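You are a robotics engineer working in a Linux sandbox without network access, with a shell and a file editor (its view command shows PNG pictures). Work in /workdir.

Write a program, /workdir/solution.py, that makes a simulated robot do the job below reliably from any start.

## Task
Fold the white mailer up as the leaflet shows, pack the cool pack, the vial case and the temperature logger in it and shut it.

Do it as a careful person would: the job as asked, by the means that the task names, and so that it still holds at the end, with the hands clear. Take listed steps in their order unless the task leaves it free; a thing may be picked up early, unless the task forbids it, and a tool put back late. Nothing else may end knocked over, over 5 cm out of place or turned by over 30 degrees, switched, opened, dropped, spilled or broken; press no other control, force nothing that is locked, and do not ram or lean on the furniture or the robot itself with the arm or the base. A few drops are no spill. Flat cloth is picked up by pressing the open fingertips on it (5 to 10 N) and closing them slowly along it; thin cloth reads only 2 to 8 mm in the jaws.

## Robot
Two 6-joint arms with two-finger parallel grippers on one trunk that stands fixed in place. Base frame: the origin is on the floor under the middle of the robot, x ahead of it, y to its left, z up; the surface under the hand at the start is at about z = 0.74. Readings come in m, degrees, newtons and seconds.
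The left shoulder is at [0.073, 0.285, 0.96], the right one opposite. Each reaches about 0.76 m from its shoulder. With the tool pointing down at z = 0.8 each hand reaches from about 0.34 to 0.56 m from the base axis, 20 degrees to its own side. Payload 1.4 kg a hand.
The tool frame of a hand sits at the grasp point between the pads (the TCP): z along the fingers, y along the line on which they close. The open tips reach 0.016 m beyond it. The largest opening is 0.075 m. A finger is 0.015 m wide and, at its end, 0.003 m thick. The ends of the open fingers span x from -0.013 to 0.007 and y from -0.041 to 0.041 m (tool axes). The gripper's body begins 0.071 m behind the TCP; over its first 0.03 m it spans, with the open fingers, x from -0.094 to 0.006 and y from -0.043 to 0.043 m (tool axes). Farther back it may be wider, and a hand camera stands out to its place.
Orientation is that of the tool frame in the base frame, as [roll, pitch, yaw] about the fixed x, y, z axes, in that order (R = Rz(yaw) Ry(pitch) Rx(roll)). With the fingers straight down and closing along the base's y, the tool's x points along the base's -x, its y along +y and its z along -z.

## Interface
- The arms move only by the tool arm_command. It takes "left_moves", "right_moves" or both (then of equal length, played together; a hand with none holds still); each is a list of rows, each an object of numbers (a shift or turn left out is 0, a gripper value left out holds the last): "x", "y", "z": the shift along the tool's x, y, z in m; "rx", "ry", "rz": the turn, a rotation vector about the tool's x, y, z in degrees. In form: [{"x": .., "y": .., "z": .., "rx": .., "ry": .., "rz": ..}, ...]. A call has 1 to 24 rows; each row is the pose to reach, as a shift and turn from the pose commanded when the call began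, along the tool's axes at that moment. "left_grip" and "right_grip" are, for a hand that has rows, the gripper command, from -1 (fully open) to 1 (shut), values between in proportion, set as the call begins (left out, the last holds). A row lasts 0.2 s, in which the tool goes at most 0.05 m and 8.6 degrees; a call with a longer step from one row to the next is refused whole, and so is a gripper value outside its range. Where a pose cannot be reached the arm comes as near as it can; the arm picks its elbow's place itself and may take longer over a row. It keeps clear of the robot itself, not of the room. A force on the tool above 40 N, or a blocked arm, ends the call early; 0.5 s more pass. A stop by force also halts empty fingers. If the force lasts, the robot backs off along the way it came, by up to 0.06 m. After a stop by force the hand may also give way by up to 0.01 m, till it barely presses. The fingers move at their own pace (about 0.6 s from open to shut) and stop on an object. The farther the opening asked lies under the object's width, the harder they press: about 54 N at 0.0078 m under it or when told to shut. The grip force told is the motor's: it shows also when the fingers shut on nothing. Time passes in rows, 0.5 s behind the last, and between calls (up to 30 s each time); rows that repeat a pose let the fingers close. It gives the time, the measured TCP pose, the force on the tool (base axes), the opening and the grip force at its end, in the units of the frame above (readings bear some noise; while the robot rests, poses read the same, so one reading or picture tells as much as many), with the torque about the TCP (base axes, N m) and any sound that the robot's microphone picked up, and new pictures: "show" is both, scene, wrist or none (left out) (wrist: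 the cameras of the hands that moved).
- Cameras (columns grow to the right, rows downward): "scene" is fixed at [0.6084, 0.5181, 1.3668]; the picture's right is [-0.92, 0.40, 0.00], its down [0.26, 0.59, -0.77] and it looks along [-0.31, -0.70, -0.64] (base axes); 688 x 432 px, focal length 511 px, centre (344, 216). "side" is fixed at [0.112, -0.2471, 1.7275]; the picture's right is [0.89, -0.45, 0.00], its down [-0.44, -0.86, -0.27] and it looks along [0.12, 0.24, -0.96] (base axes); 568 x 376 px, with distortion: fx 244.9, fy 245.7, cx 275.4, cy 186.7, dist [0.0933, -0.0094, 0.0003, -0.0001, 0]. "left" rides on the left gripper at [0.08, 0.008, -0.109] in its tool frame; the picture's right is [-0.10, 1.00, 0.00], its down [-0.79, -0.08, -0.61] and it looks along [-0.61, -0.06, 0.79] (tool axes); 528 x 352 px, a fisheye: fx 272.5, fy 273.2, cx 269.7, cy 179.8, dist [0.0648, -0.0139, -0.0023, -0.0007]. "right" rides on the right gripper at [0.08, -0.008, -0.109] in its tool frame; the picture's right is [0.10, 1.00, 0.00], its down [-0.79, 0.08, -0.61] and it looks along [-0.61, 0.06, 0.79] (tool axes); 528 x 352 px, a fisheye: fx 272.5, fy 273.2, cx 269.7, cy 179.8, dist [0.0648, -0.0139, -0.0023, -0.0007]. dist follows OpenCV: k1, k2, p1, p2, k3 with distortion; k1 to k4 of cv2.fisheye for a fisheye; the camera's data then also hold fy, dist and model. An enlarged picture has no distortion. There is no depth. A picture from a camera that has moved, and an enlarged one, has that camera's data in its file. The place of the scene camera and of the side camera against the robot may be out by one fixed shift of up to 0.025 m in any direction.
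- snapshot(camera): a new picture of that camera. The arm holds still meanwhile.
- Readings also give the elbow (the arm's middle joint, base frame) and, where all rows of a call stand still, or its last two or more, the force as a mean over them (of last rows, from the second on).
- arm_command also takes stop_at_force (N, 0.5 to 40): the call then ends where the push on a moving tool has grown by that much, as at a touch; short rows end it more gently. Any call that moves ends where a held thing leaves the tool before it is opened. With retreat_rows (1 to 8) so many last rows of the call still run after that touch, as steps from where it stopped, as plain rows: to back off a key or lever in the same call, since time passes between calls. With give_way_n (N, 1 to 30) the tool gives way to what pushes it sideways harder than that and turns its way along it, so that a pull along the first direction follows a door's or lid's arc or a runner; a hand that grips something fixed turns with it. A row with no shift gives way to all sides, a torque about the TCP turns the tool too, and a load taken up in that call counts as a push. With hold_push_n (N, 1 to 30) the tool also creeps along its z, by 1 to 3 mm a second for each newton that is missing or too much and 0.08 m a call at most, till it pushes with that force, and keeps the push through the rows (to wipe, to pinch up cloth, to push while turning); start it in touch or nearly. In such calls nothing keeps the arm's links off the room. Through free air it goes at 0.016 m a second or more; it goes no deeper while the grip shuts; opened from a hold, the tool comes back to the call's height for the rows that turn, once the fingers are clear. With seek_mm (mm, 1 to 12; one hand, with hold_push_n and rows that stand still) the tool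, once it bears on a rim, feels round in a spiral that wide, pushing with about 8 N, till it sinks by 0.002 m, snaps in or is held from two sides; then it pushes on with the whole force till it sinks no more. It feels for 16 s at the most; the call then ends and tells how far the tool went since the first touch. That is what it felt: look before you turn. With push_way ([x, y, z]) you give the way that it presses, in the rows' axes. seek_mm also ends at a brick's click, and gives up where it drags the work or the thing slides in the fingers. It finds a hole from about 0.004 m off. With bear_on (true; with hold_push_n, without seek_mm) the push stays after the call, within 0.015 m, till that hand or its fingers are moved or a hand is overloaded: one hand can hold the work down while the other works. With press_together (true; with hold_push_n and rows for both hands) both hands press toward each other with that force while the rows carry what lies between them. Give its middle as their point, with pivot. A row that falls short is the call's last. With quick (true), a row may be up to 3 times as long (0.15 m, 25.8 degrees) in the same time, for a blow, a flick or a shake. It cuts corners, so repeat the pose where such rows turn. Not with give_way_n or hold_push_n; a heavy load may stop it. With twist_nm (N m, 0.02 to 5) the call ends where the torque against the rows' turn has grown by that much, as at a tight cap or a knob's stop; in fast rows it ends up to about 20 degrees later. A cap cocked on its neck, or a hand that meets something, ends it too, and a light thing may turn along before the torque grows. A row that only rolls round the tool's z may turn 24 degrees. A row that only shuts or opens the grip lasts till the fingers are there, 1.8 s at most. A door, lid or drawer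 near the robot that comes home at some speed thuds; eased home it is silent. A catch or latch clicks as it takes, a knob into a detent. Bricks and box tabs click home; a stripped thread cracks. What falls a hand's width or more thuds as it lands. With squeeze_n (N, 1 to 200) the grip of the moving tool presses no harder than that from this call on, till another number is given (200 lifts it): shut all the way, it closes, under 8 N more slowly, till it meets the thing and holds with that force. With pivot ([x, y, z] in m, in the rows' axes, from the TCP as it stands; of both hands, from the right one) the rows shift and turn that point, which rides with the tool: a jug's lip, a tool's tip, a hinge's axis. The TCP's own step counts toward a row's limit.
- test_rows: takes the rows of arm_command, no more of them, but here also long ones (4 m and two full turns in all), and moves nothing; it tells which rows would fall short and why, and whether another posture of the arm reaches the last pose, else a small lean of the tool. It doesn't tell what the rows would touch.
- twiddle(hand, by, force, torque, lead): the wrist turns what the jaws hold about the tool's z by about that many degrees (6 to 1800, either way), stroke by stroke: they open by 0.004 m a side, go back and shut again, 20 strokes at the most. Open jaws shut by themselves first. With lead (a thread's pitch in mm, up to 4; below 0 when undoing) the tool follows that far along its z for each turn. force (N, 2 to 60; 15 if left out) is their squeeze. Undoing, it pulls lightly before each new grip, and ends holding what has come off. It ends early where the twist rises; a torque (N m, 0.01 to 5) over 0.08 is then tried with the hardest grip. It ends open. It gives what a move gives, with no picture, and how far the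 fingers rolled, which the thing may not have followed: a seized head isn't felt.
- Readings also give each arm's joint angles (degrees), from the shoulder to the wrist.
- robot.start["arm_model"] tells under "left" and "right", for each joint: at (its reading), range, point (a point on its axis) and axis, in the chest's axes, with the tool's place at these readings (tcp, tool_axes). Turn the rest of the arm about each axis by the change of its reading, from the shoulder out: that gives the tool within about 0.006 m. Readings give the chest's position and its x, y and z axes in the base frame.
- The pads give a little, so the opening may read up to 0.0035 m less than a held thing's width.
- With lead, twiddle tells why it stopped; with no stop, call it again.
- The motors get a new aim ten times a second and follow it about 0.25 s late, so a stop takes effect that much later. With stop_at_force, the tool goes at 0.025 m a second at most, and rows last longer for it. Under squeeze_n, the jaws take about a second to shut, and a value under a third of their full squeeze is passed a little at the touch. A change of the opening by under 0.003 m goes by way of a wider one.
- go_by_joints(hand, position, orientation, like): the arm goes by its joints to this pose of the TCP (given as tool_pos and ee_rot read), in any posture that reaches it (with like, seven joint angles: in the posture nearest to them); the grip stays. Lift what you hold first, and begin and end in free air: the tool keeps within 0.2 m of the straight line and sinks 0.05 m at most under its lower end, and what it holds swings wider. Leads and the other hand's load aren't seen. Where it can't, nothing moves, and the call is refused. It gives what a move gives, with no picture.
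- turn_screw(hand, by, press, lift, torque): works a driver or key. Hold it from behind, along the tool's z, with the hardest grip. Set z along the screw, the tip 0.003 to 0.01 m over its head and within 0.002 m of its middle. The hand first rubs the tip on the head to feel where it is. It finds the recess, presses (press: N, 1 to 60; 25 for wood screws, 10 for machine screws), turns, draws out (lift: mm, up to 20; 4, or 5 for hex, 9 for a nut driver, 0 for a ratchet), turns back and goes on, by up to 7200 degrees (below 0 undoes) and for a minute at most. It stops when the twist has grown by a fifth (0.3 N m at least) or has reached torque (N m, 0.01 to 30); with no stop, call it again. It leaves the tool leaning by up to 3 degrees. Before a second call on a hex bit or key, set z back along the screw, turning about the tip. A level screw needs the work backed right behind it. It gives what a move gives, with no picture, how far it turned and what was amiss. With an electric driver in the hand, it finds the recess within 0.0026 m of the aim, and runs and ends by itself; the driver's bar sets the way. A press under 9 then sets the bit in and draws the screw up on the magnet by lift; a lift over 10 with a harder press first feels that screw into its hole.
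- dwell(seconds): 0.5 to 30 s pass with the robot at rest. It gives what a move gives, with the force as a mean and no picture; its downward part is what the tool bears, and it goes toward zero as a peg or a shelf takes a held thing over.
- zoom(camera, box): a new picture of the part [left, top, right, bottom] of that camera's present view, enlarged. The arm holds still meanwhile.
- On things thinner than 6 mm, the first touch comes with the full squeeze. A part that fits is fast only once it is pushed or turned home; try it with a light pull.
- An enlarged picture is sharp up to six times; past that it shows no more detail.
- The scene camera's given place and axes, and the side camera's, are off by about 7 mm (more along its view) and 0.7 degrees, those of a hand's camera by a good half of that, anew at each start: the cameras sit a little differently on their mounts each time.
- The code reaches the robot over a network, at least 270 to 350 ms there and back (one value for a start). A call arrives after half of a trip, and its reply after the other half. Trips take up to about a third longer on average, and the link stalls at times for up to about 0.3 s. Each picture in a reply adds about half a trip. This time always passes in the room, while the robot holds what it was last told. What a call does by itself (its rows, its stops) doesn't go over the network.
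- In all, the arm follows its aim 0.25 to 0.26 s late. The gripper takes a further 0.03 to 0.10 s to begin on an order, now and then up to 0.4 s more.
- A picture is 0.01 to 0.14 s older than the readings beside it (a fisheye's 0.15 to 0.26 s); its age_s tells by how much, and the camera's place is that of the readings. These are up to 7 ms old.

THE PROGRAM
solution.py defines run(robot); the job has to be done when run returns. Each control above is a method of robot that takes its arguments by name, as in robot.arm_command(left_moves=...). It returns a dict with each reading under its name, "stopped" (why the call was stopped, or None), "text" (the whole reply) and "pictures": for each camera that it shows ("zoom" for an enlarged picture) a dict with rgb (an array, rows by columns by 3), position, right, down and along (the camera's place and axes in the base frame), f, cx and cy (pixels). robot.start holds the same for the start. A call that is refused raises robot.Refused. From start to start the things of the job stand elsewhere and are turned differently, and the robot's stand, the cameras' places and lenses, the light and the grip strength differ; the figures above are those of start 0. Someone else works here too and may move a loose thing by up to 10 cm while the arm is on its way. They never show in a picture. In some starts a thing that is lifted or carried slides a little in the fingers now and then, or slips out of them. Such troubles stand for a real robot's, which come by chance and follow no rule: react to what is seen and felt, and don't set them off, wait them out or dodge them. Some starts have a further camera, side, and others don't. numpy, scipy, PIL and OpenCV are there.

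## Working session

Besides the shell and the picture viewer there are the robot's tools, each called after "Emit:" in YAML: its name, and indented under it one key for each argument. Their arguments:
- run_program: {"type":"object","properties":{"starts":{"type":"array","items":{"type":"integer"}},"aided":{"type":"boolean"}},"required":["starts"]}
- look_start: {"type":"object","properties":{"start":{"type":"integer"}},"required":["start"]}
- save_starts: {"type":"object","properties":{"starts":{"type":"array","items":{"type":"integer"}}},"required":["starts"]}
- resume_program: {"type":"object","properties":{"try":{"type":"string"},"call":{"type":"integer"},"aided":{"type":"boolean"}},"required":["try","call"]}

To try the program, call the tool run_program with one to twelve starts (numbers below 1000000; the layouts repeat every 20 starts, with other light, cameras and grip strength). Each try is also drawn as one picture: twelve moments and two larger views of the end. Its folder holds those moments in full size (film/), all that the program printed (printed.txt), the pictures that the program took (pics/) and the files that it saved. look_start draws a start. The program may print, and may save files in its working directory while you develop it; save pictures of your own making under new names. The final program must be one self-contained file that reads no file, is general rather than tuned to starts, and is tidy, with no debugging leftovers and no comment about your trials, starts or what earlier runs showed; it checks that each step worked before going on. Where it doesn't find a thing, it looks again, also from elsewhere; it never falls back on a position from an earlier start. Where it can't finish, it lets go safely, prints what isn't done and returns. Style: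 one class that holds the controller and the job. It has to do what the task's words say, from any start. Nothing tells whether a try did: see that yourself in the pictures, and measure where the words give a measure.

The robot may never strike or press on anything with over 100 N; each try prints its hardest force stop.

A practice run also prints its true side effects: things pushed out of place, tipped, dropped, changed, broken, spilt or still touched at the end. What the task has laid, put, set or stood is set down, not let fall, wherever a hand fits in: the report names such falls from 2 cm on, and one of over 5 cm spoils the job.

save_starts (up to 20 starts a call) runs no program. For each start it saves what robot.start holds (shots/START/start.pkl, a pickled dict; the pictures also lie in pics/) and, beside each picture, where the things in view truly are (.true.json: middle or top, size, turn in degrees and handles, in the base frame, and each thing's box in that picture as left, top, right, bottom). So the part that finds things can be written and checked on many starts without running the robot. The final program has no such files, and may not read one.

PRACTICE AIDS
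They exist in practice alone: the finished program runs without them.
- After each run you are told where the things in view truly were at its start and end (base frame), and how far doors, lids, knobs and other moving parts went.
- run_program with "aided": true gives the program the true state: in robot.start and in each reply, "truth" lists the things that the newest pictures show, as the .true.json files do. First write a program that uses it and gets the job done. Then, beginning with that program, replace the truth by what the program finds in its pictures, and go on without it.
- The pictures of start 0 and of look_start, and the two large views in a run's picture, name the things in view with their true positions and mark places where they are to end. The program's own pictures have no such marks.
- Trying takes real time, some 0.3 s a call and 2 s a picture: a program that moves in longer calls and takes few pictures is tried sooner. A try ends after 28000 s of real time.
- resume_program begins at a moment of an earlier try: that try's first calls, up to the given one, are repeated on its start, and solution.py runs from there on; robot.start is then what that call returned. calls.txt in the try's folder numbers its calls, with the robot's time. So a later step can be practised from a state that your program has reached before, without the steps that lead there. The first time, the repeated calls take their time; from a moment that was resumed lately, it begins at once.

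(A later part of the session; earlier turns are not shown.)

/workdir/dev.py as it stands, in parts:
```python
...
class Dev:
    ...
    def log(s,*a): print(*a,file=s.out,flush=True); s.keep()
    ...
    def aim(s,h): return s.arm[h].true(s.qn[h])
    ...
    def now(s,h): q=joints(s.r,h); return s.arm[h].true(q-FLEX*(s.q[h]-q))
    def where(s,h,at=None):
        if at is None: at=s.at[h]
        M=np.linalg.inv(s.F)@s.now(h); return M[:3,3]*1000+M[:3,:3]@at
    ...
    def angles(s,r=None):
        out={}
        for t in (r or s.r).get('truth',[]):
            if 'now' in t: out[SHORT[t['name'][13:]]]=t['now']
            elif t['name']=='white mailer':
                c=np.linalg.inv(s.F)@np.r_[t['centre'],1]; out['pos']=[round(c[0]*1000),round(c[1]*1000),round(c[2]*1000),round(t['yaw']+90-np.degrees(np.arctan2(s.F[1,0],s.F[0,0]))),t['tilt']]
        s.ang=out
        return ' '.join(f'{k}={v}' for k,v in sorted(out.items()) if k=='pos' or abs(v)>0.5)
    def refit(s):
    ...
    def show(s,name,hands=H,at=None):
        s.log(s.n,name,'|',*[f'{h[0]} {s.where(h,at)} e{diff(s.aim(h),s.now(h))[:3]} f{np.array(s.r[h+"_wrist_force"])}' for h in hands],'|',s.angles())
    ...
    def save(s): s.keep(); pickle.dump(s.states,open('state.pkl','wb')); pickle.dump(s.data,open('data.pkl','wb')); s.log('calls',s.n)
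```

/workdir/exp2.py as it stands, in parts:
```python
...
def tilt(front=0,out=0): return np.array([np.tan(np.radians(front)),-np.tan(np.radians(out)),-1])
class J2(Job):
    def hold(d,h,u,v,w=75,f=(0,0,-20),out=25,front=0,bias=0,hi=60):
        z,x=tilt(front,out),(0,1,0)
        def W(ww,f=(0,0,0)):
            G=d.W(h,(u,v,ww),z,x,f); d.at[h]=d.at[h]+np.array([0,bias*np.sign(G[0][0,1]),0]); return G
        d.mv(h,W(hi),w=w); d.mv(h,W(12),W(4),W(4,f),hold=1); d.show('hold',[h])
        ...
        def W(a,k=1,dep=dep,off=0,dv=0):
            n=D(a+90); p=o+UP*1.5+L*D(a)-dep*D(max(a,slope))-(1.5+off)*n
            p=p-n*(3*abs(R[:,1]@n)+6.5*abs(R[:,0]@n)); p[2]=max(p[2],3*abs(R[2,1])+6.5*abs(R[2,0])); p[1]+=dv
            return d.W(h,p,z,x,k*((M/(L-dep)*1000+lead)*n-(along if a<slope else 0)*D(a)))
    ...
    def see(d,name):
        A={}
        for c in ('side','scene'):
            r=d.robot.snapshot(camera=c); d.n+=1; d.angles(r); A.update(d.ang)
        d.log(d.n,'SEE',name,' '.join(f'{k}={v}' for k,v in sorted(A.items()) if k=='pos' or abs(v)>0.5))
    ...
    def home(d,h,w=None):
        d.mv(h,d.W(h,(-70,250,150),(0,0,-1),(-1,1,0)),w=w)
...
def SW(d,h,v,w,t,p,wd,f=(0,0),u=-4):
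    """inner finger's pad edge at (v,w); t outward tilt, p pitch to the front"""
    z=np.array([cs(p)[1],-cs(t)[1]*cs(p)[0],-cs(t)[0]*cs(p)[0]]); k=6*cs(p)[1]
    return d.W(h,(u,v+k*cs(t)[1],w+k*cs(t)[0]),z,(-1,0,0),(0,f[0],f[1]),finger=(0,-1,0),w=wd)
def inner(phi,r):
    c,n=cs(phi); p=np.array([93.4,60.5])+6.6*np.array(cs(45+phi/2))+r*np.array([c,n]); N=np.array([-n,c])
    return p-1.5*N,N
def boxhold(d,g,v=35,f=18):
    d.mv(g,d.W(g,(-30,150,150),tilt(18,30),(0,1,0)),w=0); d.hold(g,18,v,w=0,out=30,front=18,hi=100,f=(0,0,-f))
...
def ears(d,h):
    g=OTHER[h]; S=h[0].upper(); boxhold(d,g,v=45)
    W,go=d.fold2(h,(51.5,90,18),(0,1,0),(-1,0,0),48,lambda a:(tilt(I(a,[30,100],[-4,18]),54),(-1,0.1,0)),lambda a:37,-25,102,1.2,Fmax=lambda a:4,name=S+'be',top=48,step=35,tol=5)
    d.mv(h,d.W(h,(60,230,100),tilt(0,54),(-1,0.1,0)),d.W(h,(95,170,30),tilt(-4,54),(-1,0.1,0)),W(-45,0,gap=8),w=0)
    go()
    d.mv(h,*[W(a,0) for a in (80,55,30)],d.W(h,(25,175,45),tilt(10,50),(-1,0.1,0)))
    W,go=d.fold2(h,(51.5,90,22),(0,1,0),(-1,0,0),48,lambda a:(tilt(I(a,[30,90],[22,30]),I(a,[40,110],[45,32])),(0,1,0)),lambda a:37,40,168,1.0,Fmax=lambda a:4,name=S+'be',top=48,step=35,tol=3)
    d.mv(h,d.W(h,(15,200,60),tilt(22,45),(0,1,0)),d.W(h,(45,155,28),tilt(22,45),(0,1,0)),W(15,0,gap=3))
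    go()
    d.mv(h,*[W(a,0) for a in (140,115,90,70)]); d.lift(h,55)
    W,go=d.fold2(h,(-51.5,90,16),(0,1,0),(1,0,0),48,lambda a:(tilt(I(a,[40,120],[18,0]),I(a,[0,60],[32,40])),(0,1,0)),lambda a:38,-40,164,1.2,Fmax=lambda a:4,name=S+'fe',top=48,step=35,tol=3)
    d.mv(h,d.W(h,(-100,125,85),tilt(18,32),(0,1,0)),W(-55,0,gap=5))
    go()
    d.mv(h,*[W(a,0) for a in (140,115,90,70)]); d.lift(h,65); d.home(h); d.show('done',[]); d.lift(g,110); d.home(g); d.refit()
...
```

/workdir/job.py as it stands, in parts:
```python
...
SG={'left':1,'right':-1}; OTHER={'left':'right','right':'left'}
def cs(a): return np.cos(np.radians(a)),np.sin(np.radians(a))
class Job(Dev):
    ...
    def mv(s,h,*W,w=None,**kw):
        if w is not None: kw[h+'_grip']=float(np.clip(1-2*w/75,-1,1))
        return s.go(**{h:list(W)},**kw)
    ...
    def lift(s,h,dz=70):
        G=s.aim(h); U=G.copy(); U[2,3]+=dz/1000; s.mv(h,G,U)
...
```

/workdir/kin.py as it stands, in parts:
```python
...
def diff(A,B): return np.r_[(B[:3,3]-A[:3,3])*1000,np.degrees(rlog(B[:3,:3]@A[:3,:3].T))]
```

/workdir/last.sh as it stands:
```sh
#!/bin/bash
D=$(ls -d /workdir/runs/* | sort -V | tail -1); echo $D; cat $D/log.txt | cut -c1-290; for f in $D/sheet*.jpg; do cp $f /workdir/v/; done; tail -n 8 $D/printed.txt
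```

```bash
cd /workdir; ./last.sh | cut -c1-220
```

```text
/workdir/runs/040_start9
147 40 [  11.4 -173.3   66.6] [ 1.4 -1.4 -1.2] [ 3.  -2.  -3.8] w 0.0 F=87.2 B=90.8 Ro=25.4 Rt=9.0 Ri=31.3 pos=[0, 0, 1, 0, 0]
148 55 [  12.8 -149.    85.6] [3.3 0.3 4.3] [ 0.4 -2.5  0.8] w 63.8 F=86.0 B=90.8 Ro=43.3 Rt=9.7 Ri=32.9 pos=[0, 0, 1, 0, 0]
149 65 [  16.7 -136.    80.1] [ 5.7 -7.   3.5] [-1.4 -5.7  0.3] w 63.7 F=84.7 B=85.7 Ro=55.0 Rt=7.4 Ri=26.8 pos=[0, 0, 1, 0, 0]
150 78 [  13.8 -110.    81.7] [4.2 0.3 6.7] [ 0.4 -1.   1.6] w 63.7 F=83.7 B=81.3 Ro=75.6 Rt=5.8 Ri=24.7 pos=[0, 0, 1, 0, 0]
151 90 [ 14.5 -92.2  83.2] [5.6 3.  8.2] [-0.8 -1.4  1.7] w 63.7 F=83.7 B=81.3 Ro=88.5 Rt=5.5 Ri=24.1 pos=[0, 0, 1, 0, 0]
152 t20 [ 12.5 -85.8  80. ] [3.4 3.3 3.2] [ 0.1 -2.4  3.6] w 63.7 F=83.6 B=81.3 Ro=90.5 Rt=11.6 Ri=31.8 pos=[0, 0, 1, 0, 0]
153 t40 [ 13.1 -83.1  79.6] [3.8 1.8 5.7] [ 1.1 -2.8  6.8] w 64.0 F=83.6 B=81.3 Ro=90.8 Rt=14.8 Ri=37.0 pos=[0, 0, 1, 0, 0]
154 t60 [ 12.6 -78.2  74.7] [3.2 1.9 4.6] [ 1.2 -2.6  6.4] w 64.0 F=83.5 B=81.3 Ro=91.0 Rt=33.2 Ri=38.1 pos=[0, 0, 1, 0, 0]
NEAR 155 r ('Rw', 4, (-77, 32, -47))
155 t80 [ 13.  -75.6  63.9] [2.9 1.1 0.1] [ 1.8 -0.2  2.9] w 64.0 F=83.5 B=81.3 Ro=90.5 Rt=72.7 Ri=36.4 pos=[0, 0, 1, 0, 0]
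NEAR 156 r ('Rw', 2, (-77, 32, -47))
156 t95 [ 13.1 -74.7  59.7] [2.8 0.5 1.1] [ 1.2 -0.1  4.3] w 64.1 F=83.5 B=81.7 Ro=90.2 Rt=81.0 Ri=41.6 pos=[0, 0, 1, 0, 0]
NEAR 157 r ('Rw', 3, (-82, 32, -50))
157 t105 [ 11.4 -75.8  51.6] [ 0.9 -1.2 -2.3] [1.5 1.5 4.2] w 64.1 F=83.5 B=82.5 Ro=88.9 Rt=87.4 Ri=55.6 pos=[0, 0, 1, 0, 0]
NEAR 158 r ('Rw', 0, (-85, 25, -50)) ('lid', 3, (-92, 49, -53)) ('tuck', 6, (-92, 49, -53))
158 205 [  1.9 -53.7  49.6] [-7.4  1.3 -2.4] [-1.4 -1.8  0.8] w 50.0 F=83.5 B=83.0 Ro=84.8 Rt=78.0 Ri=41.0 pos=[0, 0, 1, 0, 0]
NEAR 159 r ('lid', 2, (-95, 46, -56)) ('tuck', 3, (-95, 46, -56)) ('Rw', -1, (-95, 22, -56))
159 215 [  3.2 -55.6  43.2] [-6.5  0.3 -1.6] [-1.9 -1.1  2. ] w 44.5 F=83.5 B=83.0 Ro=88.7 Rt=82.0 Ri=45.0 pos=[0, 0, 1, 0, 0]
NEAR 160 r ('lid', 2, (-95, 43, -56)) ('tuck', 6, (-95, 43, -59)) ('Rw', -1, (-95, 19, -56))
160 230 [  3.8 -60.2  35.1] [-5.8  0.3  0.4] [-1.3 -2.   0.8] w 35.9 F=83.5 B=83.1 Ro=89.6 Rt=88.4 Ri=52.5 pos=[0, 0, 1, 0, 0]
NEAR 161 r ('lid', 2, (-95, 24, -56)) ('Rw', -1, (-95, 0, -59))
161 pinch [  5.4 -79.7  25.2] [-3.8  5.7  1.9] [-2.4 -2.4  0.5] w 20.5 F=83.5 B=83.4 Ro=89.6 Rt=87.0 Ri=76.9 pos=[0, 0, 1, 0, 0]
NEAR 162 r ('lid', 2, (-95, 24, -56)) ('Rw', -1, (-90, -24, -53))
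162 press [  6.5 -78.5  25.2] [-2.7  6.7  9.8] [-5.2 -3.  16.4] w 20.1 F=83.5 B=83.4 Ro=89.7 Rt=86.3 Ri=78.0 pos=[0, 0, 1, 0, 0]
163 PIC pressed B=83.4 F=83.5 Lbe=-31.4 Lfe=-32.0 Rbe=89.4 Rfe=89.4 Ri=78.1 Ro=89.7 Rt=86.2 Rw=12.9 pos=[0, 0, 1, 0, 0]
NEAR 164 r ('lid', 2, (-95, 42, -56)) ('Rw', -1, (-95, -18, -59))
164 open [  7.8 -79.6  18.7] [-1.3  5.6 -0.6] [ 0.1  2.8 -0.2] w 34.8 F=83.5 B=83.4 Ro=88.7 Rt=87.8 Ri=70.6 pos=[0, 0, 1, 0, 0]
NEAR 165 r ('lid', 2, (-95, 42, -56)) ('Rw', -1, (-95, -18, -59)) ('tuck', 2, (-95, 42, -56))
170 SEE side Lfe=-32.0 Li=16.4 Lt=1.0 Lw=-6.1 Rbe=87.5 Rfe=81.0 Ri=42.6 Ro=50.8 Rt=50.5 Rw=12.8 pos=[0, 0, 1, 0, 0]
171 PIC end Lfe=-32.0 Li=16.4 Lt=1.0 Lw=-6.1 Rbe=87.5 Rfe=81.0 Ri=42.6 Ro=50.8 Rt=50.5 Rw=12.8 pos=[0, 0, 1, 0, 0]
calls 171
```

```bash
cd /workdir
cat > solution.py <<'E'
import sys; sys.path.insert(0,'/workdir')
from exp2 import *
def run(robot):
    d=J2(robot,state=('040_start9',161)); h='right'; S='R'; U=8; PP=34
    def sh(n):
        d.angles(); d.log(d.n,n,d.where(h),diff(d.aim(h),d.now(h)),np.array(d.r[h+'_wrist_force']),'w',round(d.r[h+'_gripper_width']*1000,1),round(d.r[h+'_gripper_force'],1),*[f'{k}={d.ang.get(k)}' for k in ('F','B',S+'o',S+'t',S+'i','pos')])
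    pic=lambda n: d.pic(n,(0,90*SG[h],40),60)
    for t,wd in ((5,15),(10,10),(14,9.6)):
        d.mv(h,SW(d,h,94.9-wd,24,t,PP,wd,(0,1),u=U),step=0.012,hold=3,w=0,squeeze_n=25); sh('roll%d'%t)
    d.mv(h,SW(d,h,85.3,24,0,PP,9.6,(0,0),u=U),step=0.012,hold=3,w=0,squeeze_n=25); sh('back')
    d.mv(h,SW(d,h,85.3,24,0,PP,9.6,(0,0),u=U),step=0.012,hold=3,w=13); sh('w13')
    d.mv(h,SW(d,h,85.3,24,0,PP,9.6,(0,0),u=U),step=0.012,hold=3,w=35,squeeze_n=200); sh('w35')
    d.lift(h,70); d.home(h); d.lift('left',100); d.home('left'); d.refit(); d.see('side'); d.pic('end',(0,-60,30),100)
    d.save()
E
python3 fake.py
```

```text
calls 174
```

Emit:
resume_program:
  try: "runs/040_start9"
  call: 161
  aided: true

```text
start 9: the program ran to its end; ended at 350 s after 13 calls; force stops 0; side effects: none; picture: runs/041_start9/film.png
truly, at the start (base frame, m): white mailer middle [0.355, 0.002, 0.741], turned -94.0 degrees; cool pack middle [0.512, 0.362, 0.748], turned 169.0 degrees; white mailer inside top [0.359, 0.002, 0.743], turned -94.0 degrees; vial case middle [0.294, -0.297, 0.749], turned 171.0 degrees; temperature logger middle [0.497, -0.34, 0.748], turned 153.0 degrees; white mailer left front ear middle [0.284, 0.12, 0.741], turned to -0.0 degrees (shut 90.0, open 0.0); white mailer left outer wall middle [0.364, 0.125, 0.741], turned to -0.0 degrees (shut 90.0, open 0.0); white mailer left wall top middle [0.367, 0.157, 0.741], turned to -0.0 degrees (shut 90.0, open 0.0); white mailer left inner wall middle [0.369, 0.189, 0.741], turned to -0.0 degrees (shut 90.0, open 0.0); white mailer front wall middle [0.275, 0.008, 0.741], turned to 0.0 degrees (shut 90.0, open 0.0); white mailer right wall top middle [0.344, -0.153, 0.741],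 turned to -0.0 degrees (shut 90.0, open 0.0); white mailer right inner wall middle [0.342, -0.185, 0.741], turned to -0.0 degrees (shut 90.0, open 0.0); white mailer right outer wall middle [0.346, -0.121, 0.741], turned to -0.0 degrees (shut 90.0, open 0.0); white mailer right front ear middle [0.268, -0.104, 0.741], turned to -0.0 degrees (shut 90.0, open 0.0); white mailer left back ear middle [0.443, 0.108, 0.741], turned to 0.0 degrees (shut 90.0, open 0.0); white mailer right back ear middle [0.427, -0.116, 0.741], turned to 0.0 degrees (shut 90.0, open 0.0)
truly, at the end (base frame, m): white mailer middle [0.402, -0.007, 0.741], turned -96.0 degrees; cool pack middle [0.512, 0.362, 0.748], turned 169.0 degrees; white mailer inside top [0.406, -0.007, 0.743], turned -96.0 degrees; vial case middle [0.294, -0.297, 0.749], turned 171.0 degrees; temperature logger middle [0.497, -0.34, 0.748], turned 153.0 degrees; white mailer right wall top middle [0.388, -0.136, 0.791], turned to 50.2 degrees (shut 90.0, open 0.0); white mailer left inner wall middle [0.423, 0.179, 0.75], turned to 16.4 degrees (shut 90.0, open 0.0); white mailer right inner wall middle [0.391, -0.107, 0.802], turned to 63.7 degrees (shut 90.0, open 0.0); white mailer left front ear middle [0.348, 0.109, 0.768], turned to -32.0 degrees (shut 90.0, open 0.0); white mailer left wall top middle [0.419, 0.148, 0.742], turned to 1.0 degrees (shut 90.0, open 0.0); white mailer right lid wing middle [0.451, -0.116, 0.85], turned to 12.8 degrees (shut 90.0, open 0.0); white mailer right front ear middle [0.359, -0.096, 0.772], turned to 81.1 degrees (shut 90.0, open 0.0); white mailer right outer wall middle [0.39, -0.118, 0.765], turned to 51.1 degrees (shut 90.0, open 0.0); white mailer left lid wing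 middle [0.481, 0.089, 0.849], turned to -6.1 degrees (shut 90.0, open 0.0); white mailer left outer wall middle [0.416, 0.116, 0.742], turned to 0.1 degrees (shut 90.0, open 0.0); white mailer right back ear middle [0.424, -0.101, 0.772], turned to 87.5 degrees (shut 90.0, open 0.0)
truly, parts that move: white mailer left front ear turns from 90 (shut) to 0 (open) degrees: -0 at the start, -32.1 to -0 on the way, -32 at the end; white mailer left outer wall turns from 90 (shut) to 0 (open) degrees: -0 at the start, -0 to 0.1 on the way, 0.1 at the end; white mailer left wall top turns from 90 (shut) to 0 (open) degrees: -0 at the start, -0 to 1 on the way, 1 at the end; white mailer left inner wall turns from 90 (shut) to 0 (open) degrees: -0 at the start, -0 to 16.4 on the way, 16.4 at the end; white mailer front wall turns from 90 (shut) to 0 (open) degrees: 0 at the start, 0 to 87.2 on the way, 83.5 at the end; white mailer right wall top turns from 90 (shut) to 0 (open) degrees: -0 at the start, -0 to 88.4 on the way, 50.2 at the end; white mailer right inner wall turns from 90 (shut) to 0 (open) degrees: -0 at the start, -0 to 111.6 on the way, 63.7 at the end; white mailer right outer wall turns from 90 (shut) to 0 (open) degrees: -0 at the start, -0 to 91 on the way, 51.1 at the end
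```

```bash
cd /workdir; ./last.sh | cut -c1-220
```

```text
/workdir/runs/041_start9
162 roll5 [  6.6 -81.2  26.6] [-1.4 -0.7 -0.6 -0.7  0.1  0.1] [-1.  -0.5  1.3] w 12.4 24.8 F=83.5 B=83.4 Ro=89.4 Rt=71.9 Ri=102.0 pos=[0, 0, 1, 0, 0]
163 roll10 [  7.  -85.3  27.4] [-0.8  0.5  0.3 -2.1 -0.2  1.2] [1.7 3.4 1. ] w 12.5 25.2 F=83.5 B=83.4 Ro=89.6 Rt=68.7 Ri=107.5 pos=[0, 0, 1, 0, 0]
164 roll14 [  6.3 -84.5  28. ] [-1.3  2.   1.  -2.4 -0.4  1.6] [1.2 5.5 0.6] w 14.9 28.6 F=83.5 B=83.4 Ro=89.5 Rt=62.8 Ri=109.7 pos=[0, 0, 1, 0, 0]
165 back [  5.9 -84.6  27.5] [-1.9  0.7  0.2  0.6  0.5  0.3] [-0.5  0.4 -0.1] w 8.5 25.2 F=83.5 B=83.4 Ro=90.0 Rt=68.4 Ri=111.6 pos=[0, 0, 1, 0, 0]
166 w13 [  7.4 -83.5  28.1] [-0.3  1.8  0.8  0.5 -0.1  0.1] [-0.1 -1.4  2.4] w 13.3 1.7 F=83.5 B=83.4 Ro=89.5 Rt=70.8 Ri=103.5 pos=[0, 0, 1, 0, 0]
167 w35 [  8.1 -83.8  28.4] [ 0.3  1.4  1.1  0.5 -0.1 -0. ] [0.4 0.5 0.4] w 35.0 0.0 F=83.5 B=83.4 Ro=88.3 Rt=68.6 Ri=90.0 pos=[0, 0, 1, 0, 0]
173 SEE side Lfe=-32.0 Li=16.4 Lt=1.0 Lw=-6.1 Rbe=87.5 Rfe=81.1 Ri=63.7 Ro=51.1 Rt=50.2 Rw=12.8 pos=[0, 0, 1, 0, 0]
174 PIC end Lfe=-32.0 Li=16.4 Lt=1.0 Lw=-6.1 Rbe=87.5 Rfe=81.1 Ri=63.7 Ro=51.1 Rt=50.2 Rw=12.8 pos=[0, 0, 1, 0, 0]
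calls 174
```

```bash
cd /workdir; cat > solution.py <<'E'
import sys; sys.path.insert(0,'/workdir')
from exp2 import *
def run(robot):
    d=J2(robot,state=('041_start9',165)); h='right'; S='R'; U=8; PP=34
    def sh(n):
        d.angles(); d.log(d.n,n,d.where(h),diff(d.aim(h),d.now(h)),np.array(d.r[h+'_wrist_force']),'w',round(d.r[h+'_gripper_width']*1000,1),round(d.r[h+'_gripper_force'],1),*[f'{k}={d.ang.get(k)}' for k in ('F','B',S+'o',S+'t',S+'i','pos')])
    for t,wd in ((-5,9.6),(-10,9.6),(-16,9.6)):
        d.mv(h,SW(d,h,94.9-wd,24,t,PP,wd,(0,-6),u=U),step=0.012,hold=3,w=0,squeeze_n=25); sh('roll%d'%t)
    d.mv(h,SW(d,h,85.3,24,0,PP,9.6,(0,0),u=U),step=0.012,hold=3,w=0,squeeze_n=25); sh('back')
    d.mv(h,SW(d,h,85.3,24,0,PP,9.6,(0,0),u=U),step=0.012,hold=3,w=35,squeeze_n=200); sh('w35')
    d.lift(h,70); d.home(h); d.lift('left',100); d.home('left'); d.refit(); d.see('side'); d.pic('end',(0,-60,30),100); d.pic('slot',(0,87,3),25)
    d.save()
E
python3 fake.py
```

```text
calls 178
```

Emit:
resume_program:
  try: "runs/041_start9"
  call: 165
  aided: true

```text
start 9: the program ran to its end; ended at 357 s after 13 calls; force stops 0; side effects: none; picture: runs/042_start9/film.png
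truly, at the start (base frame, m): white mailer middle [0.355, 0.002, 0.741], turned -94.0 degrees; cool pack middle [0.512, 0.362, 0.748], turned 169.0 degrees; white mailer inside top [0.359, 0.002, 0.743], turned -94.0 degrees; vial case middle [0.294, -0.297, 0.749], turned 171.0 degrees; temperature logger middle [0.497, -0.34, 0.748], turned 153.0 degrees; white mailer left front ear middle [0.284, 0.12, 0.741], turned to -0.0 degrees (shut 90.0, open 0.0); white mailer left outer wall middle [0.364, 0.125, 0.741], turned to -0.0 degrees (shut 90.0, open 0.0); white mailer left wall top middle [0.367, 0.157, 0.741], turned to -0.0 degrees (shut 90.0, open 0.0); white mailer left inner wall middle [0.369, 0.189, 0.741], turned to -0.0 degrees (shut 90.0, open 0.0); white mailer front wall middle [0.275, 0.008, 0.741], turned to 0.0 degrees (shut 90.0, open 0.0); white mailer right wall top middle [0.344, -0.153, 0.741], turned to -0.0 degrees (shut 90.0, open 0.0); white mailer right inner wall middle [0.342, -0.185, 0.741], turned to -0.0 degrees (shut 90.0, open 0.0); white mailer right outer wall middle [0.346, -0.121, 0.741], turned to -0.0 degrees (shut 90.0, open 0.0); white mailer right front ear middle [0.268, -0.104, 0.741], turned to -0.0 degrees (shut 90.0, open 0.0); white mailer left back ear middle [0.443, 0.108, 0.741], turned to 0.0 degrees (shut 90.0, open 0.0); white mailer right back ear middle [0.427, -0.116, 0.741], turned to 0.0 degrees (shut 90.0, open 0.0)
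truly, at the end (base frame, m): white mailer middle [0.402, -0.006, 0.741], turned -96.0 degrees; cool pack middle [0.512, 0.362, 0.748], turned 169.0 degrees; white mailer inside top [0.406, -0.007, 0.743], turned -96.0 degrees; vial case middle [0.294, -0.297, 0.749], turned 171.0 degrees; temperature logger middle [0.497, -0.34, 0.748], turned 153.0 degrees; white mailer left inner wall middle [0.422, 0.179, 0.75], turned to 16.4 degrees (shut 90.0, open 0.0); white mailer left front ear middle [0.348, 0.11, 0.768], turned to -32.0 degrees (shut 90.0, open 0.0); white mailer left wall top middle [0.419, 0.149, 0.742], turned to 1.0 degrees (shut 90.0, open 0.0); white mailer right wall top middle [0.392, -0.096, 0.801], turned to 82.9 degrees (shut 90.0, open 0.0); white mailer right lid wing middle [0.45, -0.115, 0.85], turned to 12.8 degrees (shut 90.0, open 0.0); white mailer left lid wing middle [0.48, 0.089, 0.849], turned to -6.2 degrees (shut 90.0, open 0.0); white mailer right front ear middle [0.36, -0.092, 0.772], turned to 89.4 degrees (shut 90.0, open 0.0); white mailer left outer wall middle [0.415, 0.116, 0.742], turned to 0.1 degrees (shut 90.0, open 0.0); white mailer right outer wall middle [0.391, -0.099, 0.771], turned to 89.5 degrees (shut 90.0, open 0.0); white mailer right inner wall middle [0.392, -0.092, 0.773], turned to 96.3 degrees (shut 90.0, open 0.0); white mailer right back ear middle [0.424, -0.099, 0.772], turned to 89.4 degrees (shut 90.0, open 0.0)
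truly, parts that move: white mailer left front ear turns from 90 (shut) to 0 (open) degrees: -0 at the start, -32 to -0 on the way, -32 at the end; white mailer left outer wall turns from 90 (shut) to 0 (open) degrees: -0 at the start, -0 to 0.1 on the way, 0.1 at the end; white mailer left wall top turns from 90 (shut) to 0 (open) degrees: -0 at the start, -0 to 1 on the way, 1 at the end; white mailer left inner wall turns from 90 (shut) to 0 (open) degrees: -0 at the start, -0 to 16.4 on the way, 16.4 at the end; white mailer front wall turns from 90 (shut) to 0 (open) degrees: 0 at the start, 0 to 83.5 on the way, 83.5 at the end; white mailer right wall top turns from 90 (shut) to 0 (open) degrees: -0 at the start, -0 to 89.1 on the way, 82.9 at the end; white mailer right inner wall turns from 90 (shut) to 0 (open) degrees: -0 at the start, -0 to 111.6 on the way, 96.3 at the end; white mailer right outer wall turns from 90 (shut) to 0 (open) degrees: -0 at the start, -0 to 90.5 on the way, 89.5 at the end
```

```bash
cd /workdir; ./last.sh | cut -c1-220
```

```text
/workdir/runs/042_start9
166 roll-5 [  6.1 -84.5  26.4] [-1.7  0.5 -0.9  2.   0.7 -1.2] [-1.3 -3.1  5.4] w 9.4 28.0 F=83.5 B=83.4 Ro=90.4 Rt=72.0 Ri=108.2 pos=[0, 0, 1, 0, 0]
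  NOTE ['heard: click']
167 roll-10 [  6.4 -85.3  26.1] [-1.5 -0.6 -1.1  2.5  0.8 -2.2] [-1.7 -4.8  7.3] w 12.1 26.2 F=83.5 B=83.5 Ro=90.4 Rt=79.6 Ri=100.7 pos=[0, 0, 1, 0, 0]
168 roll-16 [  5.3 -86.3  25. ] [-2.6 -1.9 -2.   3.   1.2 -2.7] [-2.6 -6.6  5.6] w 15.9 28.5 F=83.5 B=83.5 Ro=90.5 Rt=89.1 Ri=91.4 pos=[0, 0, 1, 0, 0]
169 back [  6.5 -86.   25.9] [-1.5 -0.2 -1.4 -0.7  0.2 -0.6] [ 0.8  1.3 -0.9] w 9.0 21.3 F=83.5 B=83.5 Ro=90.0 Rt=83.8 Ri=96.6 pos=[0, 0, 1, 0, 0]
170 w35 [  6.7 -86.4  25.8] [-1.4 -0.6 -1.5 -0.7  0.3 -0.5] [0.6 1.6 0. ] w 35.0 0.0 F=83.5 B=83.5 Ro=89.5 Rt=82.9 Ri=96.3 pos=[0, 0, 1, 0, 0]
176 SEE side Lfe=-32.0 Li=16.4 Lt=1.0 Lw=-6.2 Rbe=89.4 Rfe=89.4 Ri=96.3 Ro=89.5 Rt=82.9 Rw=12.8 pos=[0, 0, 1, 0, 0]
177 PIC end Lfe=-32.0 Li=16.4 Lt=1.0 Lw=-6.2 Rbe=89.4 Rfe=89.4 Ri=96.3 Ro=89.5 Rt=82.9 Rw=12.8 pos=[0, 0, 1, 0, 0]
178 PIC slot Lfe=-32.0 Li=16.4 Lt=1.0 Lw=-6.2 Rbe=89.4 Rfe=89.4 Ri=96.3 Ro=89.5 Rt=82.9 Rw=12.8 pos=[0, 0, 1, 0, 0]
calls 178
```

View /workdir/v/sheet0.jpg

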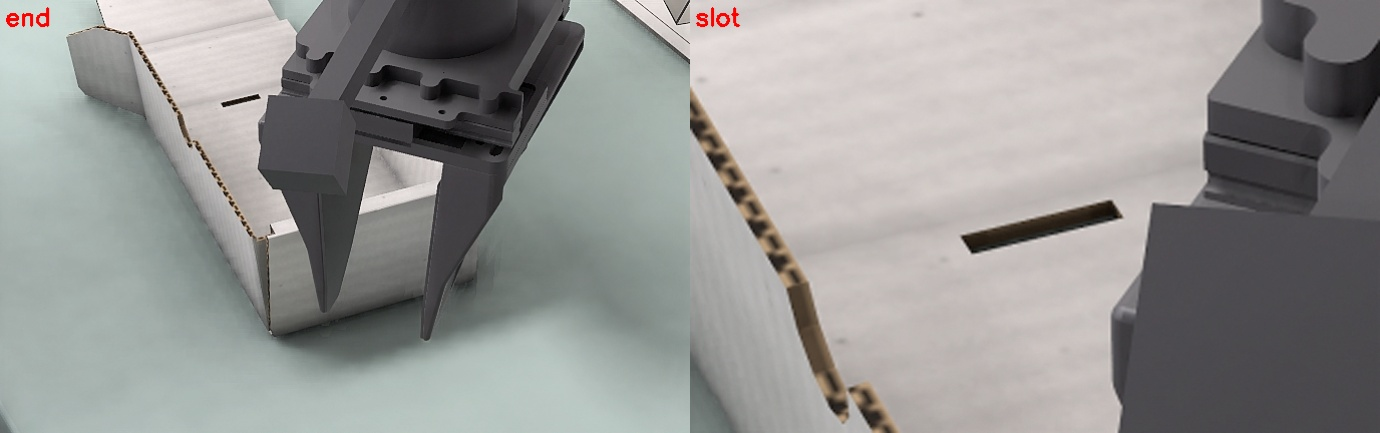

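```bash
cd /workdir
cat >> exp2.py <<'E'
def side3(d,h,U=18,PP=40):
    g=OTHER[h]; S=h[0].upper()
    def sh(n):
        d.angles(); d.log(d.n,n,d.where(h),diff(d.aim(h),d.now(h))[:3],np.array(d.r[h+'_wrist_force']),'w',round(d.r[h+'_gripper_width']*1000,1),*[f'{k}={d.ang.get(k)}' for k in ('F','B',S+'o',S+'t',S+'i','pos')])
    boxhold(d,g)
    d.mv(h,SW(d,h,250,80,58,12,0,u=0),SW(d,h,235,6,58,12,0,u=0),w=0); d.mv(h,SW(d,h,208,3,58,12,0,u=0),step=0.012)
    P=lambda a,R,t,p,wd=0,f=1,u=10: SW(d,h,93.4+R*cs(a)[0],1.5+R*cs(a)[1],t,p,wd,(-f*cs(a)[1],f*cs(a)[0]),u=u)
    d.mv(h,P(12,108,58,12,u=0),P(30,102,52,24,u=5),P(40,100,46,30),step=0.02); sh('40')
    d.mv(h,P(55,94,44,36,64),w=64,hold=2); sh('55')
    d.mv(h,P(65,80,42,PP,64,1,u=14),P(78,72,42,PP,64,1,u=U),P(90,69,42,PP,64,2,u=U),step=0.02); sh('90')
    for top,r,t,wd,f,T_ in ((20,8,42,64,7,0),(40,8,42,64,7,1),(60,10,42,64,6,2),(80,12,38,64,6,3),(95,14,32,64,6,3.5),(105,16,25,64,6,3.5)):
        D=np.array(cs(110+top)); N=np.array(cs(200+top)); p=np.array([93.4,60.5])+6.6*np.array(cs(90+top))+r*D-1.5*N
        d.mv(h,SW(d,h,*p,t,PP,wd,f*N+T_*D,u=U),step=0.012,hold=1); sh('t%d'%top)
    for phi,r,t,wd,f in ((205,38,24,50,2.5),(215,40,16,44,2.5),(230,44,6,40,2)):
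        p,N=inner(phi,r); p=p-N*3*max(0,cs(phi+t-90)[0])
        d.mv(h,SW(d,h,*p,t,PP,wd,f*N-[3*(phi>175),0],u=U),w=wd,step=0.012,hold=1,squeeze_n=25); sh(str(phi))
    d.mv(h,SW(d,h,73,18,0,PP,22,(-1,0),u=U),SW(d,h,85.3,20,7,PP,9.6,(0,0),u=U),w=0,hold=4,step=0.02); sh('pinch')
    for t,f in ((0,0),(-8,4),(-15,6),(0,0)):
        d.mv(h,SW(d,h,85.3,19,t,PP,9.6,(0,-f),u=U),step=0.012,hold=2); sh('roll%d'%t)
    d.mv(h,SW(d,h,85.3,19,0,PP,9.6,(0,0),u=U),w=35,hold=2,squeeze_n=200); sh('open'); d.lift(h,70); d.home(h); d.lift(g,100); d.home(g); d.refit()
E
sed -i 's/g=OTHER\[h\]; S=h\[0\].upper(); boxhold(d,g,v=45)/g=OTHER[h]; S=h[0].upper(); boxhold(d,g,v=36)/' exp2.py
cat > solution.py <<'E'
import sys; sys.path.insert(0,'/workdir')
from exp2 import *
def run(robot):
    d=J2(robot,state=('042_start9',178)); h='left'
    d.mv(h,d.W(h,(-30,150,150),tilt(18,30),(0,1,0)),w=0); d.hold(h,18,25,w=0,out=30,front=18,hi=100,f=(0,0,-7))
    d.mv(h,d.W(h,(-6,25,4),tilt(18,30),(0,1,0),(-3,0,-7)),step=0.01); d.show('drag',[h]); d.lift(h,100); d.F=d.F@T([-0.02,0,0],rz(5)); d.home(h); d.refit(); d.log(d.F[:2,3]*1000,np.degrees(np.arctan2(d.F[1,0],d.F[0,0])))
    ears(d,'left'); d.save()
    side3(d,'left'); d.see('side'); d.pic('end',(0,0,30),130)
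    d.save()
E
python3 fake.py
```

```text
calls 242
```

Emit:
resume_program:
  try: "runs/042_start9"
  call: 178
  aided: true

```text
start 9: the program ran to its end; ended at 491 s after 67 calls; force stops 0; side effects: none; picture: runs/043_start9/film.png
truly, at the start (base frame, m): white mailer middle [0.355, 0.002, 0.741], turned -94.0 degrees; cool pack middle [0.512, 0.362, 0.748], turned 169.0 degrees; white mailer inside top [0.359, 0.002, 0.743], turned -94.0 degrees; vial case middle [0.294, -0.297, 0.749], turned 171.0 degrees; temperature logger middle [0.497, -0.34, 0.748], turned 153.0 degrees; white mailer left front ear middle [0.284, 0.12, 0.741], turned to -0.0 degrees (shut 90.0, open 0.0); white mailer left outer wall middle [0.364, 0.125, 0.741], turned to -0.0 degrees (shut 90.0, open 0.0); white mailer left wall top middle [0.367, 0.157, 0.741], turned to -0.0 degrees (shut 90.0, open 0.0); white mailer left inner wall middle [0.369, 0.189, 0.741], turned to -0.0 degrees (shut 90.0, open 0.0); white mailer front wall middle [0.275, 0.008, 0.741], turned to 0.0 degrees (shut 90.0, open 0.0); white mailer right wall top middle [0.344, -0.153, 0.741], turned to -0.0 degrees (shut 90.0, open 0.0); white mailer right inner wall middle [0.342, -0.185, 0.741], turned to -0.0 degrees (shut 90.0, open 0.0); white mailer right outer wall middle [0.346, -0.121, 0.741], turned to -0.0 degrees (shut 90.0, open 0.0); white mailer right front ear middle [0.268, -0.104, 0.741], turned to -0.0 degrees (shut 90.0, open 0.0); white mailer left back ear middle [0.443, 0.108, 0.741], turned to 0.0 degrees (shut 90.0, open 0.0); white mailer right back ear middle [0.427, -0.116, 0.741], turned to 0.0 degrees (shut 90.0, open 0.0)
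truly, at the end (base frame, m): white mailer middle [0.391, -0.005, 0.741], turned -97.0 degrees; cool pack middle [0.512, 0.362, 0.748], turned 169.0 degrees; white mailer inside top [0.395, -0.006, 0.743], turned -97.0 degrees; vial case middle [0.294, -0.297, 0.749], turned 171.0 degrees; temperature logger middle [0.497, -0.34, 0.748], turned 153.0 degrees; white mailer right wall top middle [0.38, -0.095, 0.801], turned to 82.9 degrees (shut 90.0, open 0.0); white mailer right lid wing middle [0.438, -0.114, 0.851], turned to 12.8 degrees (shut 90.0, open 0.0); white mailer left wall top middle [0.401, 0.084, 0.801], turned to 87.2 degrees (shut 90.0, open 0.0); white mailer left lid wing middle [0.468, 0.09, 0.85], turned to -6.3 degrees (shut 90.0, open 0.0); white mailer right front ear middle [0.349, -0.091, 0.772], turned to 89.4 degrees (shut 90.0, open 0.0); white mailer left front ear middle [0.369, 0.088, 0.772], turned to 89.4 degrees (shut 90.0, open 0.0); white mailer right outer wall middle [0.38, -0.098, 0.771], turned to 89.5 degrees (shut 90.0, open 0.0); white mailer left outer wall middle [0.401, 0.088, 0.771], turned to 89.5 degrees (shut 90.0, open 0.0); white mailer right inner wall middle [0.381, -0.091, 0.773], turned to 96.4 degrees (shut 90.0, open 0.0); white mailer left inner wall middle [0.401, 0.081, 0.772], turned to 92.1 degrees (shut 90.0, open 0.0); white mailer right back ear middle [0.412, -0.099, 0.772], turned to 89.4 degrees (shut 90.0, open 0.0)
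truly, parts that move: white mailer left front ear turns from 90 (shut) to 0 (open) degrees: -0 at the start, -32 to 159.5 on the way, 89.4 at the end; white mailer left outer wall turns from 90 (shut) to 0 (open) degrees: -0 at the start, -0 to 91.8 on the way, 89.5 at the end; white mailer left wall top turns from 90 (shut) to 0 (open) degrees: -0 at the start, -0 to 91.5 on the way, 87.2 at the end; white mailer left inner wall turns from 90 (shut) to 0 (open) degrees: -0 at the start, -0 to 110.1 on the way, 92.1 at the end; white mailer front wall turns from 90 (shut) to 0 (open) degrees: 0 at the start, 0 to 84.6 on the way, 84.4 at the end; white mailer right wall top turns from 90 (shut) to 0 (open) degrees: -0 at the start, -0 to 89.1 on the way, 82.9 at the end; white mailer right inner wall turns from 90 (shut) to 0 (open) degrees: -0 at the start, -0 to 111.6 on the way, 96.4 at the end; white mailer right outer wall turns from 90 (shut) to 0 (open) degrees: -0 at the start, -0 to 90.5 on the way, 89.5 at the end
```

```bash
cd /workdir; ./last.sh | cut -c1-170
```

```text
/workdir/runs/043_start9
181 hold | l [18.4 26.5  7.6] e[0.5 1.5 3.6] f[-1.7  0.1  9.2] | B=83.5 F=83.5 Lbe=-31.4 Lfe=-32.0 Lt=1.0 Lw=-6.2 Rbe=89.4 Ri=96.3 Ro=89.5 lid=-1.3 pos=[0, 0, 1, 0, 0]
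182 drag | l [ 1.6 24.8  7.6] e[ 7.2 -1.   3.5] f[ 4.7 -1.   6.7] | B=83.5 F=83.5 Lbe=-31.4 Lfe=-32.0 Lt=1.0 Lw=-6.2 Rbe=89.4 Ri=96.3 Ro=89.5 pos=[-14, -2, 1, 0, 0]
[388.   -5.7] -6.170175095029614
187 hold | r [ 17.9 -35.3   6.6] e[0.  0.8 2.6] f[-0.8 -1.1 20.8] | B=83.5 F=83.5 Lbe=-31.4 Rbe=89.4 Rfe=89.4 Ri=96.3 Ro=89.5 Rt=82.9 Rw=12.8 pos=[0, 0, 1, 0, 0]
189 Lbe to 10 F 1.2 -> a 17.5 r 35.5 side -3.9 [1.7 0.  0. ] Lbe 21.0 [0, 0, 1, 0, 0]
190 Lbe to 52 F 0.5 -> a 47.7 r 37.7 side -3.9 [ 2.4  0.8 -1.7] Lbe 48.8 [0, 0, 1, 0, 0]
191 Lbe to 83 F 1.0 -> a 79.6 r 35.6 side -2.5 [ 1.5  0.7 -0.6] Lbe 79.1 [0, 0, 1, 0, 0]
192 Lbe to 102 F 1.5 -> a 100.6 r 36.3 side -2.5 [ 1.   1.1 -0.8] Lbe 98.4 [0, 0, 1, 0, 0]
195 Lbe to 75 F 1.0 -> a 85.8 r 32.5 side 1.0 [ 1.1  0.4 -1.2] Lbe 77.7 [0, 0, 1, 0, 0]
196 Lbe to 121 F 0.0 -> a 117.0 r 35.2 side 1.2 [-1.2  1.6  0.7] Lbe 112.2 [0, 0, 1, 0, 0]
197 Lbe to 152 F 0.3 -> a 144.9 r 35.9 side -1.2 [-0.9  1.3  0.9] Lbe 141.8 [0, 0, 1, 0, 0]
198 Lbe to 168 F 0.7 -> a 154.8 r 34.9 side -3.0 [-3.6  4.5  3.9] Lbe 153.2 [0, 0, 1, 0, 0]
199 Lbe to 168 F 2.3 -> a 160.1 r 33.2 side -0.7 [-1.9  2.7  1.7] Lbe 158.0 [0, 0, 1, 0, 0]
200 Lbe to 168 F 3.1 -> a 163.7 r 31.8 side 0.8 [-3.3  3.7  1.5] Lbe 162.1 [0, 0, 1, 0, 0]
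201 Lbe to 168 F 3.6 -> a 167.2 r 31.9 side 1.5 [-2.   3.1 -0.2] Lbe 166.1 [0, 0, 1, 0, 0]
205 Lfe to -5 F 1.2 -> a 2.6 r 35.8 side -3.0 [-1.4 -0.1 -0.6] Lfe 2.9 [0, 0, 1, 0, 0]
206 Lfe to 38 F 0.8 -> a 33.9 r 35.7 side 1.9 [-1.2  0.2  0.4] Lfe 35.9 [0, 0, 1, 0, 0]
207 Lfe to 69 F 1.0 -> a 67.6 r 31.2 side 0.8 [-2.2  1.3 -0.1] Lfe 67.3 [0, 0, 1, 0, 0]
208 Lfe to 103 F 1.1 -> a 103.5 r 31.9 side 1.7 [-2.5  2.1  1. ] Lfe 96.7 [1, 0, 1, 0, 0]
209 Lfe to 139 F 1.0 -> a 141.6 r 32.7 side 1.6 [-2.   2.3  0.9] Lfe 132.2 [1, 0, 1, 0, 0]
210 Lfe to 164 F 0.8 -> a 169.2 r 35.3 side 3.9 [ 1.9 -0.8 -1. ] Lfe 159.5 [1, 0, 1, 0, 0]
213 done | | B=83.5 F=84.6 Lbe=94.0 Lfe=83.0 Rbe=89.4 Rfe=89.4 Ri=96.4 Ro=89.5 Rt=82.9 Rw=12.8 pos=[1, 0, 1, 0, 0]
calls 215
218 hold | r [ 16.9 -34.7   5. ] e[-1.   0.5  1.1] f[-0.2 -0.5 19.1] | B=83.5 F=84.6 Lbe=94.0 Lfe=83.0 Rbe=89.4 Rfe=89.4 Ri=96.4 Ro=89.5 Rt=82.9 Rw=12.8 pos=[0, 0, 1, 0, 
221 40 [  8.3 173.7  66.2] [-1.4  1.8 -1.6] [ 2.3  1.8 -0.9] w 0.0 F=84.6 B=83.5 Lo=24.6 Lt=9.0 Li=31.4 pos=[0, 0, 1, 0, 0]
222 55 [ 10.9 150.5  82. ] [1.2 0.6 0.9] [0.1 1.3 0.1] w 63.6 F=84.6 B=83.5 Lo=40.1 Lt=11.1 Li=35.6 pos=[0, 0, 1, 0, 0]
223 90 [14.8 92.8 78.1] [-2.8 -2.9  4.1] [0.3 3.1 2.9] w 63.6 F=None B=83.5 Lo=90.5 Lt=6.5 Li=22.2 pos=[0, 0, 1, 0, 0]
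224 t20 [15.5 88.1 76.7] [-2.  -1.4 -0.1] [1.5 4.2 3.8] w 63.6 F=None B=83.4 Lo=91.4 Lt=14.3 Li=31.2 pos=[0, 0, 1, 0, 0]
225 t40 [15.2 84.7 74.7] [-2.4 -0.4  1.1] [-0.4  3.6  5.9] w 63.9 F=None B=83.4 Lo=91.8 Lt=26.5 Li=32.7 pos=[0, 0, 1, 0, 0]
226 t60 [12.5 76.  70.2] [-5.3 -3.9  0.3] [0.4 1.2 4.3] w 63.9 F=None B=83.4 Lo=91.3 Lt=53.8 Li=33.9 pos=[0, 0, 1, 0, 0]
227 t80 [11.8 75.9 58.6] [-6.3 -0.6 -5.2] [ 0.8 -0.2  3.1] w 64.2 F=None B=83.4 Lo=90.4 Lt=89.1 Li=34.1 pos=[0, 0, 1, 0, 0]
228 t95 [10.3 74.8 50.9] [-7.7  0.2 -7.5] [ 1.3 -0.4  4.2] w 64.2 F=None B=83.5 Lo=89.7 Lt=90.6 Li=47.0 pos=[0, 0, 1, 0, 0]
229 t105 [ 5.4 77.3 39.2] [-12.2   4.1 -14. ] [ 0.9 -2.   1.9] w 64.2 F=None B=83.6 Lo=88.8 Lt=91.5 Li=64.7 pos=[0, 0, 1, 0, 0]
230 205 [ 4.1 51.5 43.7] [-13.2  -1.   -8.8] [-0.8  2.   1. ] w 49.8 F=None B=83.6 Lo=85.9 Lt=79.4 Li=46.2 pos=[0, 0, 1, 0, 0]
231 215 [ 4.6 53.5 36.1] [-12.6   0.1  -8.8] [-1.1  0.1 -0.4] w 44.1 F=None B=83.6 Lo=87.3 Lt=83.6 Li=50.1 pos=[0, 0, 1, 0, 0]
232 230 [ 6.8 55.8 28.6] [-10.6  -1.   -5.1] [-1.2  1.8  1.3] w 39.5 F=None B=83.6 Lo=88.6 Lt=89.6 Li=52.5 pos=[0, 0, 1, 0, 0]
233 pinch [12.8 83.3 22.1] [-5.2 -1.8 -1.6] [-2.3  2.3  3.2] w 16.5 F=None B=83.7 Lo=89.0 Lt=78.4 Li=91.0 pos=[0, 0, 1, 0, 0]
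234 roll0 [12.  85.6 22.5] [-5.7  1.  -0.1] [-0.9  1.5  0.1] w 9.0 F=None B=83.7 Lo=89.9 Lt=70.0 Li=110.1 pos=[0, 0, 1, 0, 0]
235 roll-8 [13.2 85.  21.6] [-4.5  1.  -1.1] [-2.6  6.3  7.5] w 10.5 F=None B=83.7 Lo=90.4 Lt=76.1 Li=104.2 pos=[0, 0, 1, -1, 0]
  NOTE ['heard: click']
236 roll-15 [13.8 87.3 21.2] [-3.5  3.6 -1.4] [-0.3  5.6  6.3] w 15.9 F=None B=83.7 Lo=90.5 Lt=89.2 Li=91.3 pos=[0, -1, 1, -1, 0]
237 roll0 [14.5 86.6 19.8] [-3.2  1.4 -2.9] [-0.9 -0.2  1.1] w 9.2 F=None B=83.7 Lo=89.8 Lt=88.1 Li=92.4 pos=[0, -1, 1, -1, 0]
238 open [14.9 87.5 19.5] [-2.7  2.3 -3.1] [-0.2 -1.   0.1] w 34.9 F=None B=83.7 Lo=89.5 Lt=87.2 Li=92.1 pos=[0, -1, 1, -1, 0]
244 SEE side Lfe=89.4 Li=92.1 Lo=89.5 Lt=87.2 Lw=-6.3 Rbe=89.4 Rfe=89.4 Ri=96.4 Ro=89.5 Rt=82.9 Rw=12.8 pos=[0, 0, 1, -1, 0]
245 PIC end Lfe=89.4 Li=92.1 Lo=89.5 Lt=87.2 Lw=-6.3 Rbe=89.4 Rfe=89.4 Ri=96.4 Ro=89.5 Rt=82.9 Rw=12.8 pos=[0, 0, 1, -1, 0]
calls 245
```

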